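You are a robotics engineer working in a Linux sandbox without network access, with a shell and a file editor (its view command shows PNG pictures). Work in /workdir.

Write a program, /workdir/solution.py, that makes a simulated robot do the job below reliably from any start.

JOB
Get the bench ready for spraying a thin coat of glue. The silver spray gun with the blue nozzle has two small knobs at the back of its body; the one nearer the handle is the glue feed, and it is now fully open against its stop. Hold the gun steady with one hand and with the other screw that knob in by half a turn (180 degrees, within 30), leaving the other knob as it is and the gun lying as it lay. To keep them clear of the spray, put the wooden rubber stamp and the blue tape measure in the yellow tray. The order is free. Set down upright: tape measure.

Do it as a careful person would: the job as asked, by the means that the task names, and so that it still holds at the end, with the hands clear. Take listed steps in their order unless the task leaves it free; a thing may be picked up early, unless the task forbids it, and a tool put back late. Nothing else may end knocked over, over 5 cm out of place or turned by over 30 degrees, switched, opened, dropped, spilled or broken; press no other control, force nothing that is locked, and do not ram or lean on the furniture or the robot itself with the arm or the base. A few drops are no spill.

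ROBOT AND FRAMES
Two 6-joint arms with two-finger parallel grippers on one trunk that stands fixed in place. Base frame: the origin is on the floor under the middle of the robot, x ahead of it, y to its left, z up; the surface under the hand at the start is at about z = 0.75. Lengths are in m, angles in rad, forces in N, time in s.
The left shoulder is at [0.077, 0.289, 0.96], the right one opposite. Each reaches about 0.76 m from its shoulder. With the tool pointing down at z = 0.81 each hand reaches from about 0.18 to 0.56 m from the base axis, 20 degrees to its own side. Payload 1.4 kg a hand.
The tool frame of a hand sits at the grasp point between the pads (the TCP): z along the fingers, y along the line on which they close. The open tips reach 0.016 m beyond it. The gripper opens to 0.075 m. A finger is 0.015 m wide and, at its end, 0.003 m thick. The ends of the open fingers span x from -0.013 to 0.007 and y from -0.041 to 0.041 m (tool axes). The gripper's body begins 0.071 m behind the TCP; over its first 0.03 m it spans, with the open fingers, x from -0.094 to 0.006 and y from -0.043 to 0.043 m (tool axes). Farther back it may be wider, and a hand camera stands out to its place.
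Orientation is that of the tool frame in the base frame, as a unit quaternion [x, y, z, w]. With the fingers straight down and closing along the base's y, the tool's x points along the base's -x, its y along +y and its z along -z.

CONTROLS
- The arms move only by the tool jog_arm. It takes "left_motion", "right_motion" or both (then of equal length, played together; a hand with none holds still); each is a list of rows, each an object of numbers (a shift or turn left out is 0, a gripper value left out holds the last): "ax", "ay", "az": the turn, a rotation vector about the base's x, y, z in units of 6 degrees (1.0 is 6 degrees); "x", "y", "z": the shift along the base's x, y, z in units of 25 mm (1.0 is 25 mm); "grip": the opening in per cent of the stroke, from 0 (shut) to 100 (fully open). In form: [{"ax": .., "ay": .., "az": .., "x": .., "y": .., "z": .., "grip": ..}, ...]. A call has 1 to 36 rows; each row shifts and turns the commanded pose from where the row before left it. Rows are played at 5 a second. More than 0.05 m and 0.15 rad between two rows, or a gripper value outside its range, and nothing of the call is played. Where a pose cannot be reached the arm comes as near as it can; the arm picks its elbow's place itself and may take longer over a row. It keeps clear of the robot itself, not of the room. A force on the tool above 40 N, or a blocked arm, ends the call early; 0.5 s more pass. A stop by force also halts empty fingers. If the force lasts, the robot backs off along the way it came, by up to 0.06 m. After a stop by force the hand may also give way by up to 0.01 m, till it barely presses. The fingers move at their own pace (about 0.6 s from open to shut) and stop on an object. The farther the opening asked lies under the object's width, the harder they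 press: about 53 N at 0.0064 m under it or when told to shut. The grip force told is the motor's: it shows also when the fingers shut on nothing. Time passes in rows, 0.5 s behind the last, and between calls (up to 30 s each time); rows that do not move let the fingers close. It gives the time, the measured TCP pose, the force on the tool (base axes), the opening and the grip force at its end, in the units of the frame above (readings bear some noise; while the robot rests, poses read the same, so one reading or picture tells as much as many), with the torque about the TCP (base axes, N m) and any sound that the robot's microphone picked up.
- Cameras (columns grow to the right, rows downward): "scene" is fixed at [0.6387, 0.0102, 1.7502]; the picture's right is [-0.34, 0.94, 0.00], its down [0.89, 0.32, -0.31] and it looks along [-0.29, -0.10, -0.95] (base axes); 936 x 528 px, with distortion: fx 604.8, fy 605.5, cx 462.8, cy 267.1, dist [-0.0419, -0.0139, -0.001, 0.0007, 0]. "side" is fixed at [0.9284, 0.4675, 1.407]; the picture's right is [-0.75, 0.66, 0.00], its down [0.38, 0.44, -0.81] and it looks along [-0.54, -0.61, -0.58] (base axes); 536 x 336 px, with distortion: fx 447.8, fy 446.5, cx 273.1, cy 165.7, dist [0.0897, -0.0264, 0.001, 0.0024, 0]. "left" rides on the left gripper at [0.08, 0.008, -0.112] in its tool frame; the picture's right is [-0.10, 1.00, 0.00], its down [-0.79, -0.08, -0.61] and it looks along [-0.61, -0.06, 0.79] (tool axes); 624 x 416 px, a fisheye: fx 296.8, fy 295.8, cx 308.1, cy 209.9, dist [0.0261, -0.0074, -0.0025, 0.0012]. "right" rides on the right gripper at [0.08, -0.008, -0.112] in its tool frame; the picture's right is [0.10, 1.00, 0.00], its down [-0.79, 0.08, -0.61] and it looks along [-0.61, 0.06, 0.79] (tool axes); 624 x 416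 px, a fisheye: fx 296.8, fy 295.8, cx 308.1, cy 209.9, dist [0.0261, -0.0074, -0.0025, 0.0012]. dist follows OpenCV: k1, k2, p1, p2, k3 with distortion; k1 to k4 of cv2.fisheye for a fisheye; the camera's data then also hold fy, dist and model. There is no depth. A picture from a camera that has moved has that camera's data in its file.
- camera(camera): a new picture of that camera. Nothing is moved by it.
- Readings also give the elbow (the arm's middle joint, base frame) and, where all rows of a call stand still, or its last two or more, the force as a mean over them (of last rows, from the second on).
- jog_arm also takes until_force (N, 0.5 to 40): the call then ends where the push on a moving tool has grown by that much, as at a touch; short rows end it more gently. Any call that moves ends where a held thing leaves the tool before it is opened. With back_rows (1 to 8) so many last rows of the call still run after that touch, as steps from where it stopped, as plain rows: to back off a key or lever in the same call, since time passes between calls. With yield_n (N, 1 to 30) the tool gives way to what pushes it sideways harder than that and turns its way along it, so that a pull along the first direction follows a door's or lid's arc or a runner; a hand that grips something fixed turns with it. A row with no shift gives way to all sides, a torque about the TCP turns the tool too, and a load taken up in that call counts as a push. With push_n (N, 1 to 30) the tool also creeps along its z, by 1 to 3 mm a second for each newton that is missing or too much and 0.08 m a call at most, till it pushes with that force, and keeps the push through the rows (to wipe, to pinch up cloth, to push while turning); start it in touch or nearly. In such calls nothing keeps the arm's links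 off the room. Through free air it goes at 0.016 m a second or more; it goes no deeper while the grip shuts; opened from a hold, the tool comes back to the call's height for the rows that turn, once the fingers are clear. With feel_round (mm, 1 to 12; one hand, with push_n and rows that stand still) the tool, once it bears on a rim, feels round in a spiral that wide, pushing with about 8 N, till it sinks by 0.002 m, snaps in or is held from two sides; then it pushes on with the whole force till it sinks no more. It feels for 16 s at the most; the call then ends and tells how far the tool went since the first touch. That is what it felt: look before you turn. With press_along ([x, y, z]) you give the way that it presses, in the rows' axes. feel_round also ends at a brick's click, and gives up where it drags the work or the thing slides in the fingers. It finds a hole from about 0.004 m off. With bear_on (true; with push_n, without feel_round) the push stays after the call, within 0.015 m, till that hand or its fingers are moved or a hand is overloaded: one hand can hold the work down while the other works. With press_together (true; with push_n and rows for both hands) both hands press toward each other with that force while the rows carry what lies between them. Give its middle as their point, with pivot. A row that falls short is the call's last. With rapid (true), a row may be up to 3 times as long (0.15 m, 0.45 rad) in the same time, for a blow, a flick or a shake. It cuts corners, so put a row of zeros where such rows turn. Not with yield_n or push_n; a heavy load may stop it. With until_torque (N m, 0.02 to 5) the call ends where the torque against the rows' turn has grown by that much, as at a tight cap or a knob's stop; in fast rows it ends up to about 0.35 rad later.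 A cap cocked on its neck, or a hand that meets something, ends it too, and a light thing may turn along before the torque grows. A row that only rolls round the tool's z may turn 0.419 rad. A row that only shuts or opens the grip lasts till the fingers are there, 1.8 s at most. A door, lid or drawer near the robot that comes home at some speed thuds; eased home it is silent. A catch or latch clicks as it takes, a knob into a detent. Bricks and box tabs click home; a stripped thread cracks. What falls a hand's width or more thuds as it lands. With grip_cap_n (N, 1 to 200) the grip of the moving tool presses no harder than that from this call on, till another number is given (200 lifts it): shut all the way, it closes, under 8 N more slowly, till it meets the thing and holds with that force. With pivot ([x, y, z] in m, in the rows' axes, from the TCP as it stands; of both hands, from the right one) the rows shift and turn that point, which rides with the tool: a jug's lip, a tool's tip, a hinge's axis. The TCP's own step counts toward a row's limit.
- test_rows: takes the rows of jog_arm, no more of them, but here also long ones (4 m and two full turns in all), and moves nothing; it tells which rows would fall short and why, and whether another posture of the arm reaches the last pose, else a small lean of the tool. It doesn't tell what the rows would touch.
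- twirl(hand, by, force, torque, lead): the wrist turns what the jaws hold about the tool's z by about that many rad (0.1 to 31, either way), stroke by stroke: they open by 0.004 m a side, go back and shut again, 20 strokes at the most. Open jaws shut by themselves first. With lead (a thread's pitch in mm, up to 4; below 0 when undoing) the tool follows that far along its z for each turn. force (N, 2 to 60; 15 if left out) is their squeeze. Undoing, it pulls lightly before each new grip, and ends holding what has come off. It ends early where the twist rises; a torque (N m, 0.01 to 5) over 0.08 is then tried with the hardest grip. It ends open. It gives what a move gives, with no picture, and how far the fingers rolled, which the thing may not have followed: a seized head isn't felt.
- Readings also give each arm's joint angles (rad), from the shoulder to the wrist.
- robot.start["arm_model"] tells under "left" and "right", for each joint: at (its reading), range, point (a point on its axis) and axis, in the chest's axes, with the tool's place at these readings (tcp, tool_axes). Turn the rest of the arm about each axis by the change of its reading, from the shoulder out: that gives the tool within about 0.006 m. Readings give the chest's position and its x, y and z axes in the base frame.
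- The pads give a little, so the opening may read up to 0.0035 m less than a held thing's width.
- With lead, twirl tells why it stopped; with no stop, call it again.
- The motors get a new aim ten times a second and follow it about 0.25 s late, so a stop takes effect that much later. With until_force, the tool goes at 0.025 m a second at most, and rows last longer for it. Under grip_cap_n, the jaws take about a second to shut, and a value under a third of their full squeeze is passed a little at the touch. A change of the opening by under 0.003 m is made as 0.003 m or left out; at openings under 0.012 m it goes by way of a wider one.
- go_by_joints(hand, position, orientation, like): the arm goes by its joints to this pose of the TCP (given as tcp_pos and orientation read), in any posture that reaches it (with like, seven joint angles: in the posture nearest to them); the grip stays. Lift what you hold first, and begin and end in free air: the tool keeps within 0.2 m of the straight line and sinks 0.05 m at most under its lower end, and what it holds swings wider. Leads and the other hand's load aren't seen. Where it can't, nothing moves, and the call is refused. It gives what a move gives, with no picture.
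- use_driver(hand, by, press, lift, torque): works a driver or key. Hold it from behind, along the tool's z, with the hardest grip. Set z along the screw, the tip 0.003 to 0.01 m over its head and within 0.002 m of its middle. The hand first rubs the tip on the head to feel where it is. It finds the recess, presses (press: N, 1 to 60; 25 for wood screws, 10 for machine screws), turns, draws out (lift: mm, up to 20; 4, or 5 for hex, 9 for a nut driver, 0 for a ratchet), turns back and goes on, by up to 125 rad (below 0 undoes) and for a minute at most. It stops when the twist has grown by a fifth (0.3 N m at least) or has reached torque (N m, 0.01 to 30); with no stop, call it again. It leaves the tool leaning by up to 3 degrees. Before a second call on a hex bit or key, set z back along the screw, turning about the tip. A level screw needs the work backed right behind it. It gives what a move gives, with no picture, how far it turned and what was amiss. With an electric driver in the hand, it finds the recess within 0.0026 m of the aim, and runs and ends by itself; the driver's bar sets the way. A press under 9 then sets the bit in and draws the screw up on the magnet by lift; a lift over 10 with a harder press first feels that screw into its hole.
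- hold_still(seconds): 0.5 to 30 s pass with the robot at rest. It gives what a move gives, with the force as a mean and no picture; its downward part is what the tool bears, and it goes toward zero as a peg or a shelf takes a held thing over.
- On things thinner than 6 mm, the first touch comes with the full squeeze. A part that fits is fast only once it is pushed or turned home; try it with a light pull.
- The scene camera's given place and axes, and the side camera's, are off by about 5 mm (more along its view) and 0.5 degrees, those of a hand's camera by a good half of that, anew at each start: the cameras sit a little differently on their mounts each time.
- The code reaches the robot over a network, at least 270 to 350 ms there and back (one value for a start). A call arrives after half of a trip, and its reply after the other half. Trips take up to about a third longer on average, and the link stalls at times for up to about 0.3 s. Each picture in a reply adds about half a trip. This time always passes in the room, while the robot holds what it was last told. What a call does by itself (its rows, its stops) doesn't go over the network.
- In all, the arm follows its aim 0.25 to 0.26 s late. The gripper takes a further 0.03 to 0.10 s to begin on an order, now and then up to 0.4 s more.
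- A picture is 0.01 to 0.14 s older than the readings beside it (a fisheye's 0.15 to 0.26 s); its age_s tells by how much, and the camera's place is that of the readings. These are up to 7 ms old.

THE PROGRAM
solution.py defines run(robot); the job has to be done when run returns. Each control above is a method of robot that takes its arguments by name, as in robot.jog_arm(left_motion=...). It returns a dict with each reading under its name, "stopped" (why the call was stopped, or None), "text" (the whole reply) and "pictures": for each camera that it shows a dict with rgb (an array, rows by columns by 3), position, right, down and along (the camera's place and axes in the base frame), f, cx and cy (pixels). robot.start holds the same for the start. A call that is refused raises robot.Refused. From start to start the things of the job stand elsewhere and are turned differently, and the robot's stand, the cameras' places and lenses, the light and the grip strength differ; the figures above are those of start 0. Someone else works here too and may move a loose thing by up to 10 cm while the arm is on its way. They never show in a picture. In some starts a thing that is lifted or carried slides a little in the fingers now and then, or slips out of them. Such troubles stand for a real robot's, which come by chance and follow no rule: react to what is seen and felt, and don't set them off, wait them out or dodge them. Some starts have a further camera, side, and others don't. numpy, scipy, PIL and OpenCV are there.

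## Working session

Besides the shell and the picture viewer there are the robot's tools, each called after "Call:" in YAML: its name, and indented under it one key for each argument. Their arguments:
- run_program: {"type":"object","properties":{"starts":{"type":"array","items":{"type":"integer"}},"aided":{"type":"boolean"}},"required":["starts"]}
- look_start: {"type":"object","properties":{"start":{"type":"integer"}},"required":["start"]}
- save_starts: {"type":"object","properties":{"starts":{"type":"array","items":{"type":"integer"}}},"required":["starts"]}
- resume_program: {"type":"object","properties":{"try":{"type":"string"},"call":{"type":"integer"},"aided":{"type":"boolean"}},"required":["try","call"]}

Start 0 reads:
clock: 0.0
left_tcp_pos: [0.3166, 0.1014, 0.9529]
left_orientation: [0.002, 1.0, -0.004, -0.001]
left_contact_force: [0.9, -0.1, -0.7]
left_wrist_torque: [-0.05, 0.01, 0.04]
left_grip_width: 0.0751
left_grip_force: 0.1
left_joint angles: [0.581, 0.339, 0.0, 1.534, 1.264, 1.562, 0.576]
left_elbow: [0.1499, 0.2409, 1.2089]
right_tcp_pos: [0.343, -0.1942, 0.952]
right_orientation: [0.0, 1.0, 0.003, 0.001]
right_contact_force: [-0.7, 0.0, 0.4]
right_wrist_torque: [-0.02, 0.01, 0.01]
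right_grip_width: 0.0751
right_grip_force: 0.0
right_joint angles: [0.309, 0.276, 0.0, 1.621, 1.241, 1.564, 0.309]
right_elbow: [0.1468, -0.2721, 1.2139]
chest position: [0.0001, 0.0001, 0.9598]
chest axes: [[1.0, -0.0002, 0.0], [0.0002, 1.0, 0.0], [0.0, 0.0, 1.0]]
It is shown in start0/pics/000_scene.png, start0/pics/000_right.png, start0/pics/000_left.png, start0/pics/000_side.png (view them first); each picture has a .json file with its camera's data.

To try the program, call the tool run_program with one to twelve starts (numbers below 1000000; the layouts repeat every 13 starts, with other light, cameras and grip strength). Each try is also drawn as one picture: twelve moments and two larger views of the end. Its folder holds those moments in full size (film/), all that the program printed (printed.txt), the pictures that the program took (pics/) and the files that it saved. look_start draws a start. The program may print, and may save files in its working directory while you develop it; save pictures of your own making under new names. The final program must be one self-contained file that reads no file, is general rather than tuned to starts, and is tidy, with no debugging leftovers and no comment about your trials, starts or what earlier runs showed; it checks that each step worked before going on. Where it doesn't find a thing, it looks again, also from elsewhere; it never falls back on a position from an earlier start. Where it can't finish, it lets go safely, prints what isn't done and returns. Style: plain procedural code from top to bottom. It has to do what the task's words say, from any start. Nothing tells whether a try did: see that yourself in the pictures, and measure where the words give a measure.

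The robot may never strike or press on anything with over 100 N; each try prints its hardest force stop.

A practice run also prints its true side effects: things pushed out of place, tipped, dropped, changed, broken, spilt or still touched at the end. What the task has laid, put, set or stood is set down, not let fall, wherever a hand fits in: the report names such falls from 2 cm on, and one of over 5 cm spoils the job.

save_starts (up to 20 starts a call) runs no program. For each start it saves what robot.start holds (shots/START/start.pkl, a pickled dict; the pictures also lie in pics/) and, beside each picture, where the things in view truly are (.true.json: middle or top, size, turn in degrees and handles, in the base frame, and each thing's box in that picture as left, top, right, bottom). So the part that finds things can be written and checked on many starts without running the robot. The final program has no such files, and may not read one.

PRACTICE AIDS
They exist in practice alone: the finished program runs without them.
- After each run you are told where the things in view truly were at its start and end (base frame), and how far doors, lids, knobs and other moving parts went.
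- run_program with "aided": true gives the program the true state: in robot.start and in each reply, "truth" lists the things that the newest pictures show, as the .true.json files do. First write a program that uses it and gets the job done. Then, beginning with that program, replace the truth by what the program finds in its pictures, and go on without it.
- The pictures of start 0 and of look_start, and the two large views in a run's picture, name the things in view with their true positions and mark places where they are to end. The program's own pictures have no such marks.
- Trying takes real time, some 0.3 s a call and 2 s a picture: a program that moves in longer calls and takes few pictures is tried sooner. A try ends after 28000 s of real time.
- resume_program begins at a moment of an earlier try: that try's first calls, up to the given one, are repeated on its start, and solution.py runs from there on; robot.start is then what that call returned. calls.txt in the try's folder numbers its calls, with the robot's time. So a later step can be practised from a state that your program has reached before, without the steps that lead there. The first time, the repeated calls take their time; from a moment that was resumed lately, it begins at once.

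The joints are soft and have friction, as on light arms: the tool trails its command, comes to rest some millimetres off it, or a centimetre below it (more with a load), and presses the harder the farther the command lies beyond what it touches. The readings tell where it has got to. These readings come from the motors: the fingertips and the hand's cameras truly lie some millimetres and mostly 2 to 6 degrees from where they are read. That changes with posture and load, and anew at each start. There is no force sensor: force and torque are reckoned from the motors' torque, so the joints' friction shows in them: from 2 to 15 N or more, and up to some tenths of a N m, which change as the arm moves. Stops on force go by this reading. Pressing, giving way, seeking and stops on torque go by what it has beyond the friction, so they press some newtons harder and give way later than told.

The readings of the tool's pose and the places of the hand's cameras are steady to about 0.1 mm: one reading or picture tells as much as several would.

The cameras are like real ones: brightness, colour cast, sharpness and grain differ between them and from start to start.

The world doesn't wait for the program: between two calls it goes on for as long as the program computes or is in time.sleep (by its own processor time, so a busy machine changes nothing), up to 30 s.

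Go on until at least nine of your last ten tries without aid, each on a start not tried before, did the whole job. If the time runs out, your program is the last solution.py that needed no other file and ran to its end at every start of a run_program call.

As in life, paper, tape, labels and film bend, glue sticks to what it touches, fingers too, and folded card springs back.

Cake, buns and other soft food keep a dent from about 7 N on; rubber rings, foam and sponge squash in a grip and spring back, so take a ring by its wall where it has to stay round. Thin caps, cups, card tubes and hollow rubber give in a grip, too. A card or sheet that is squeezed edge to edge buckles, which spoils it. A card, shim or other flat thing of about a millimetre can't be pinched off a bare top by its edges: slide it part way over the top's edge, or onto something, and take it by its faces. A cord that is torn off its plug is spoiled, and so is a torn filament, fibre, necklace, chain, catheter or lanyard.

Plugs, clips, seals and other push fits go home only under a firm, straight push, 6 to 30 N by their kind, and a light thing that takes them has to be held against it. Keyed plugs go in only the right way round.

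```bash
cd /workdir; ls -laR . | head -50; cat start0/pics/*.json; nproc; free -g; python3 -c "import cv2, numpy, scipy; print(cv2.__version__, numpy.__version__, scipy.__version__)"; pip list 2>/dev/null
```

```text
.:
total 16
drwxr-xr-x  4 agent agent 4096 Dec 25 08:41 .
drwxr-xr-x 22 root  root  4096 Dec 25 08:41 ..
drwxr-xr-x  2 agent agent 4096 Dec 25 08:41 pics
drwxr-xr-x  3 agent agent 4096 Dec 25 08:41 start0

./pics:
total 8
drwxr-xr-x 2 agent agent 4096 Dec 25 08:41 .
drwxr-xr-x 4 agent agent 4096 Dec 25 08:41 ..

./start0:
total 12
drwxr-xr-x 3 agent agent 4096 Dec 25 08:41 .
drwxr-xr-x 4 agent agent 4096 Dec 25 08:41 ..
drwxr-xr-x 2 agent agent 4096 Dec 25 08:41 pics

./start0/pics:
total 1628
drwxr-xr-x 2 agent agent   4096 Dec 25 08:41 .
drwxr-xr-x 3 agent agent   4096 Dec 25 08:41 ..
-rw-r--r-- 1 agent agent    276 Jan  1  1970 000_left.json
-rw-r--r-- 1 agent agent 314587 Jan  1  1970 000_left.png
-rw-r--r-- 1 agent agent    275 Jan  1  1970 000_right.json
-rw-r--r-- 1 agent agent 376877 Jan  1  1970 000_right.png
-rw-r--r-- 1 agent agent    276 Jan  1  1970 000_scene.json
-rw-r--r-- 1 agent agent 661516 Jan  1  1970 000_scene.png
-rw-r--r-- 1 agent agent    271 Jan  1  1970 000_side.json
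-rw-r--r-- 1 agent agent 282313 Jan  1  1970 000_side.png
{"position": [0.2359, 0.1103, 1.0656], "right": [0.1021, 0.9948, -0.0088], "down": [0.7873, -0.0754, 0.6119], "along": [0.608, -0.0693, -0.7909], "f": 296.8, "cx": 308.1, "cy": 209.9, "fy": 295.8, "dist": [0.0261, -0.0074, -0.0025, 0.0012], "model": "fisheye", "age_s": 0.181}{"position": [0.2625, -0.2026, 1.064], "right": [-0.0976, 0.9952, 0.0077], "down": [0.7864, 0.0723, 0.6134], "along": [0.6099, 0.0658, -0.7897], "f": 296.8, "cx": 308.1, "cy": 209.9, "fy": 295.8, "dist": [0.0261, -0.0074, -0.0025, 0.0012], "model": "fisheye", "age_s": 0.213}{"position": [0.6387, 0.0102, 1.7502], "right": [-0.3371, 0.9415, 0.0], "down": [0.8948, 0.3204, -0.311], "along": [-0.2928, -0.1048, -0.9504], "f": 604.8, "cx": 462.8, "cy": 267.1, "fy": 605.5, "dist": [-0.0419, -0.0139, -0.001, 0.0007, 0], "model": "radial", "age_s": 0.051}{"position": [0.9284, 0.4675, 1.407], "right": [-0.7527, 0.6583, 0.0], "down": [0.3833, 0.4382, -0.813], "along": [-0.5353, -0.612, -0.5822], "f": 447.8, "cx": 273.1, "cy": 165.7, "fy": 446.5, "dist": [0.0897, -0.0264, 0.001, 0.0024, 0], "model": "radial", "age_s": 0.09}2
               total        used        free      shared  buff/cache   available
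Mem:               3           0           3           0           0           3
Swap:              0           0           0
4.12.0 2.3.5 1.16.1
```

View /workdir/start0/pics/000_scene.png

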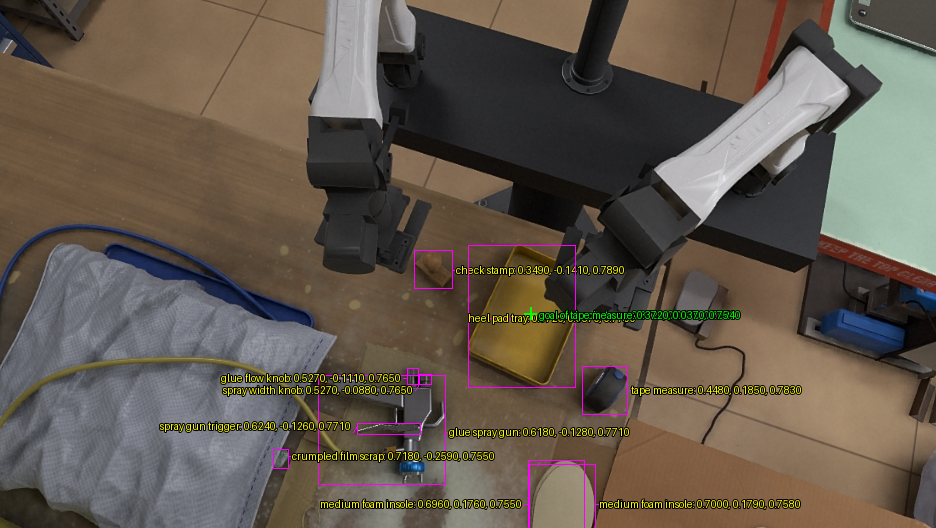

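View /workdir/start0/pics/000_right.png

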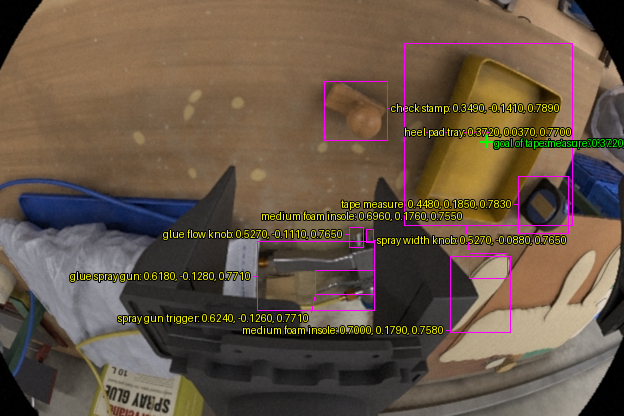

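View /workdir/start0/pics/000_left.png

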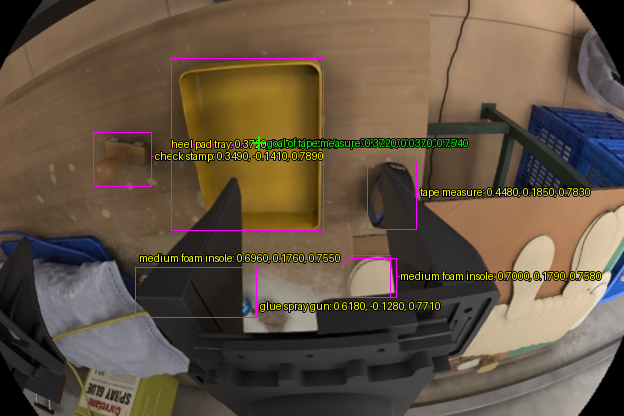

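View /workdir/start0/pics/000_side.png

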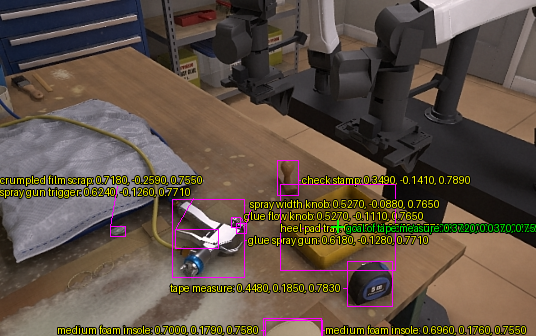

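Call:
save_starts:
  starts: [0,1,2,3,4,5,6,7,8,9,10,11,12,13,14,15,16,17,18,19]

```text
shots/0: start.pkl, pics/000_scene.true.json, pics/000_right.true.json, pics/000_left.true.json, pics/000_side.true.json
shots/1: start.pkl, pics/000_scene.true.json, pics/000_right.true.json, pics/000_left.true.json, pics/000_side.true.json
shots/2: start.pkl, pics/000_scene.true.json, pics/000_right.true.json, pics/000_left.true.json, pics/000_side.true.json
shots/3: start.pkl, pics/000_scene.true.json, pics/000_right.true.json, pics/000_left.true.json, pics/000_side.true.json
shots/4: start.pkl, pics/000_scene.true.json, pics/000_right.true.json, pics/000_left.true.json, pics/000_side.true.json
shots/5: start.pkl, pics/000_scene.true.json, pics/000_right.true.json, pics/000_left.true.json, pics/000_side.true.json
shots/6: start.pkl, pics/000_scene.true.json, pics/000_right.true.json, pics/000_left.true.json, pics/000_side.true.json
shots/7: start.pkl, pics/000_scene.true.json, pics/000_right.true.json, pics/000_left.true.json, pics/000_side.true.json
shots/8: start.pkl, pics/000_scene.true.json, pics/000_right.true.json, pics/000_left.true.json, pics/000_side.true.json
shots/9: start.pkl, pics/000_scene.true.json, pics/000_right.true.json, pics/000_left.true.json, pics/000_side.true.json
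shots/10: start.pkl, pics/000_scene.true.json, pics/000_right.true.json, pics/000_left.true.json, pics/000_side.true.json
shots/11: start.pkl, pics/000_scene.true.json, pics/000_right.true.json, pics/000_left.true.json, pics/000_side.true.json
shots/12: start.pkl, pics/000_scene.true.json, pics/000_right.true.json, pics/000_left.true.json, pics/000_side.true.json
shots/13: start.pkl, pics/000_scene.true.json, pics/000_right.true.json, pics/000_left.true.json, pics/000_side.true.json
shots/14: start.pkl, pics/000_scene.true.json, pics/000_right.true.json, pics/000_left.true.json, pics/000_side.true.json
shots/15: start.pkl, pics/000_scene.true.json, pics/000_right.true.json, pics/000_left.true.json, pics/000_side.true.json
shots/16: start.pkl, pics/000_scene.true.json, pics/000_right.true.json, pics/000_left.true.json, pics/000_side.true.json
shots/17: start.pkl, pics/000_scene.true.json, pics/000_right.true.json, pics/000_left.true.json, pics/000_side.true.json
shots/18: start.pkl, pics/000_scene.true.json, pics/000_right.true.json, pics/000_left.true.json, pics/000_side.true.json
shots/19: start.pkl, pics/000_scene.true.json, pics/000_right.true.json, pics/000_left.true.json, pics/000_side.true.json
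```

```bash
cd /workdir; ls shots/0 shots/0/pics; cat shots/0/pics/000_scene.true.json; echo; python3 -c "
import pickle, numpy as np
d=pickle.load(open('shots/0/start.pkl','rb'))
for k,v in d.items():
    if k=='pictures':
        for n,p in v.items(): print(n,{a:(b.shape if a=='rgb' else b) for a,b in p.items()})
    else: print(k,v)
"
```

```text
shots/0:
pics
start.pkl

shots/0/pics:
000_left.json
000_left.png
000_left.true.json
000_right.json
000_right.png
000_right.true.json
000_scene.json
000_scene.png
000_scene.true.json
000_side.json
000_side.png
000_side.true.json
{"time_s": 0.0, "things": [{"name": "glue spray gun", "centre": [0.618, -0.128, 0.771], "size": [0.159, 0.038, 0.204], "yaw": 21.0, "tilt": 91, "foot_top_z": [0.745, 0.797], "box": [318, 375, 445, 484]}, {"name": "glue flow knob", "centre": [0.527, -0.111, 0.765], "handles": [[0.524, -0.112, 0.764]], "moves": "turns", "axis": [-0.93, -0.36, -0.07], "pivot": [0.537, -0.107, 0.765], "now": 360.0, "shut_open": [0.0, 360.0], "box": [407, 368, 418, 384]}, {"name": "check stamp", "centre": [0.349, -0.141, 0.789], "size": [0.062, 0.032, 0.078], "yaw": -112.0, "tilt": 0, "foot_top_z": [0.75, 0.828], "handles": [[0.349, -0.141, 0.811]], "box": [414, 250, 452, 288]}, {"name": "pad tray", "top": [0.372, 0.037, 0.754], "size": [0.194, 0.134], "yaw": 174.0}, {"name": "tape measure", "centre": [0.448, 0.185, 0.783], "size": [0.072, 0.032, 0.067], "yaw": 161.0, "tilt": 1, "foot_top_z": [0.75, 0.817], "box": [582, 366, 627, 414]}, {"name": "heel pad tray", "centre": [0.372, 0.037, 0.77], "size": [0.2, 0.14, 0.04], "yaw": 174.0, "tilt": 0, "foot_top_z": [0.75, 0.79], "box": [468, 245, 575, 387]}, {"name": "spray width knob", "centre": [0.527, -0.088, 0.765], "handles": [[0.526, -0.089, 0.765]], "moves": "turns", "axis":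 [-0.93, -0.36, -0.07], "pivot": [0.529, -0.088, 0.765], "now": 180.0, "shut_open": [0.0, 180.0], "box": [419, 374, 431, 384]}, {"name": "spray gun trigger", "centre": [0.624, -0.126, 0.771], "handles": [[0.627, -0.131, 0.771]], "moves": "turns", "axis": [0.07, 0.01, -1.0], "pivot": [0.603, -0.073, 0.77], "now": -0.0, "shut_open": [0.0, 16.0], "box": [357, 423, 420, 434]}, {"name": "crumpled film scrap", "centre": [0.718, -0.259, 0.755], "corners": [[0.732, -0.261, 0.757], [0.708, -0.252, 0.753], [0.704, -0.257, 0.757], [0.728, -0.266, 0.754]], "top_z": 0.763, "box": [273, 449, 288, 468]}, {"name": "medium foam insole", "centre": [0.696, 0.176, 0.755], "size": [0.25, 0.092, 0.003], "yaw": -179.0, "tilt": 1, "foot_top_z": [0.752, 0.758], "box": [528, 460, 584, 544]}, {"name": "medium foam insole", "centre": [0.7, 0.179, 0.758], "size": [0.25, 0.092, 0.003], "yaw": -180.0, "tilt": 1, "foot_top_z": [0.755, 0.761], "box": [529, 464, 595, 544]}]}
stopped None
text clock: 0.0
left_tcp_pos: [0.3166, 0.1014, 0.9529]
left_orientation: [0.002, 1.0, -0.004, -0.001]
left_contact_force: [0.9, -0.1, -0.7]
left_wrist_torque: [-0.05, 0.01, 0.04]
left_grip_width: 0.0751
left_grip_force: 0.1
left_joint angles: [0.581, 0.339, 0.0, 1.534, 1.264, 1.562, 0.576]
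left_elbow: [0.1499, 0.2409, 1.2089]
right_tcp_pos: [0.343, -0.1942, 0.952]
right_orientation: [0.0, 1.0, 0.003, 0.001]
right_contact_force: [-0.7, 0.0, 0.4]
right_wrist_torque: [-0.02, 0.01, 0.01]
right_grip_width: 0.0751
right_grip_force: 0.0
right_joint angles: [0.309, 0.276, 0.0, 1.621, 1.241, 1.564, 0.309]
right_elbow: [0.1468, -0.2721, 1.2139]
chest position: [0.0001, 0.0001, 0.9598]
chest axes: [[1.0, -0.0002, 0.0], [0.0002, 1.0, 0.0], [0.0, 0.0, 1.0]]
clock 0.0
left_tcp_pos [0.3166, 0.1014, 0.9529]
left_orientation [0.002, 1.0, -0.004, -0.001]
left_contact_force [0.9, -0.1, -0.7]
left_wrist_torque [-0.05, 0.01, 0.04]
left_grip_width 0.0751
left_grip_force 0.1
left_joint angles [0.581, 0.339, 0.0, 1.534, 1.264, 1.562, 0.576]
left_elbow [0.1499, 0.2409, 1.2089]
right_tcp_pos [0.343, -0.1942, 0.952]
right_orientation [0.0, 1.0, 0.003, 0.001]
right_contact_force [-0.7, 0.0, 0.4]
right_wrist_torque [-0.02, 0.01, 0.01]
right_grip_width 0.0751
right_grip_force 0.0
right_joint angles [0.309, 0.276, 0.0, 1.621, 1.241, 1.564, 0.309]
right_elbow [0.1468, -0.2721, 1.2139]
chest position [0.0001, 0.0001, 0.9598]
chest axes [[1.0, -0.0002, 0.0], [0.0002, 1.0, 0.0], [0.0, 0.0, 1.0]]
scene {'position': array([0.6387, 0.0102, 1.7502]), 'right': array([-0.3371,  0.9415,  0.    ]), 'down': array([ 0.8948,  0.3204, -0.311 ]), 'along': array([-0.2928, -0.1048, -0.9504]), 'f': 604.8, 'cx': 462.8, 'cy': 267.1, 'fy': 605.5, 'dist': array([-0.0419, -0.0139, -0.001 ,  0.0007,  0.    ]), 'model': 'radial', 'age_s': 0.051, 'rgb': (528, 936, 3)}
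right {'position': array([ 0.2625, -0.2026,  1.064 ]), 'right': array([-0.0976,  0.9952,  0.0077]), 'down': array([0.7864, 0.0723, 0.6134]), 'along': array([ 0.6099,  0.0658, -0.7897]), 'f': 296.8, 'cx': 308.1, 'cy': 209.9, 'fy': 295.8, 'dist': array([ 0.0261, -0.0074, -0.0025,  0.0012]), 'model': 'fisheye', 'age_s': 0.213, 'rgb': (416, 624, 3)}
left {'position': array([0.2359, 0.1103, 1.0656]), 'right': array([ 0.1021,  0.9948, -0.0088]), 'down': array([ 0.7873, -0.0754,  0.6119]), 'along': array([ 0.608 , -0.0693, -0.7909]), 'f': 296.8, 'cx': 308.1, 'cy': 209.9, 'fy': 295.8, 'dist': array([ 0.0261, -0.0074, -0.0025,  0.0012]), 'model': 'fisheye', 'age_s': 0.181, 'rgb': (416, 624, 3)}
side {'position': array([0.9284, 0.4675, 1.407 ]), 'right': array([-0.7527,  0.6583,  0.    ]), 'down': array([ 0.3833,  0.4382, -0.813 ]), 'along': array([-0.5353, -0.612 , -0.5822]), 'f': 447.8, 'cx': 273.1, 'cy': 165.7, 'fy': 446.5, 'dist': array([ 0.0897, -0.0264,  0.001 ,  0.0024,  0.    ]), 'model': 'radial', 'age_s': 0.09, 'rgb': (336, 536, 3)}
arm_model {'left': {'at': [0.5805, 0.33912, 0.0, 1.53484, 1.26379, 1.56294, 0.57648], 'range': [[-2.58309, 3.01942], [-1.53589, 2.05949], [0.0, 0.0], [0.03491, 3.05433], [-1.53589, 1.53589], [0.03491, 3.10669], [-2.05949, 2.05949]], 'point': [[0.06, 0.3, -0.0409], [0.0767, 0.289, 0.0], [0.0767, 0.289, 0.0], [0.1502, 0.2408, 0.249], [0.3607, 0.1028, 0.2331], [0.3939, 0.081, 0.1592], [0.3609, 0.1023, 0.1238]], 'axis': [[0.0, 0.0, -1.0], [0.5484, 0.8362, 0.0], [0.0, 0.0, 0.0], [0.5484, 0.8362, 0.0], [0.5484, 0.8362, 0.0], [0.8362, -0.5484, 0.0038], [0.0012, 0.0087, 1.0]], 'slides': [False, False, False, False, False, False, False], 'tcp': [0.3167, 0.1014, -0.0072], 'tool_axes': [[-1.0, 0.004, 0.0011], [0.004, 1.0, -0.0087], [-0.0012, -0.0087, -1.0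]]}, 'right': {'at': [0.30962, 0.27524, 0.0, 1.62159, 1.24128, 1.56364, 0.3091], 'range': [[-2.58309, 3.01942], [-1.53589, 2.05949], [0.0, 0.0], [0.03491, 3.05433], [-1.53589, 1.53589], [0.03491, 3.10669], [-2.05949, 2.05949]], 'point': [[0.06, -0.3, -0.0409], [0.079, -0.2939, 0.0], [0.079, -0.2939, 0.0], [0.1474, -0.272, 0.2541], [0.3868, -0.1955, 0.2324], [0.4246, -0.1834, 0.1586], [0.387, -0.1951, 0.1231]], 'axis': [[0.0, 0.0, 1.0], [-0.3046, 0.9525, 0.0], [0.0, 0.0, 0.0], [-0.3046, 0.9525, 0.0], [-0.3046, 0.9525, 0.0], [-0.9525, -0.3046, -0.0034], [0.0011, 0.0078, -1.0]], 'slides': [False, False, False, False, False, False, False], 'tcp': [0.3432, -0.1941, -0.0079], 'tool_axes': [[-1.0, -0.0005, -0.0011], [-0.0005, 1.0, 0.0078], [0.0011, 0.0078, -1.0]]}}
```

```bash
cd /workdir; mkdir -p v; python3 -c "
import cv2, numpy as np
for g in range(4):
    ims=[]
    for s in range(g*4,g*4+4):
        im=cv2.imread(f'shots/{s}/pics/000_scene.png'); im=cv2.resize(im,(936,528)) if im.shape[:2]!=(528,936) else im
        cv2.putText(im,str(s),(10,30),0,1,(0,0,255),2); ims.append(im)
    cv2.imwrite(f'v/m{g}.png',np.vstack([np.hstack(ims[:2]),np.hstack(ims[2:])]))
"
```

```text
(no output)
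```

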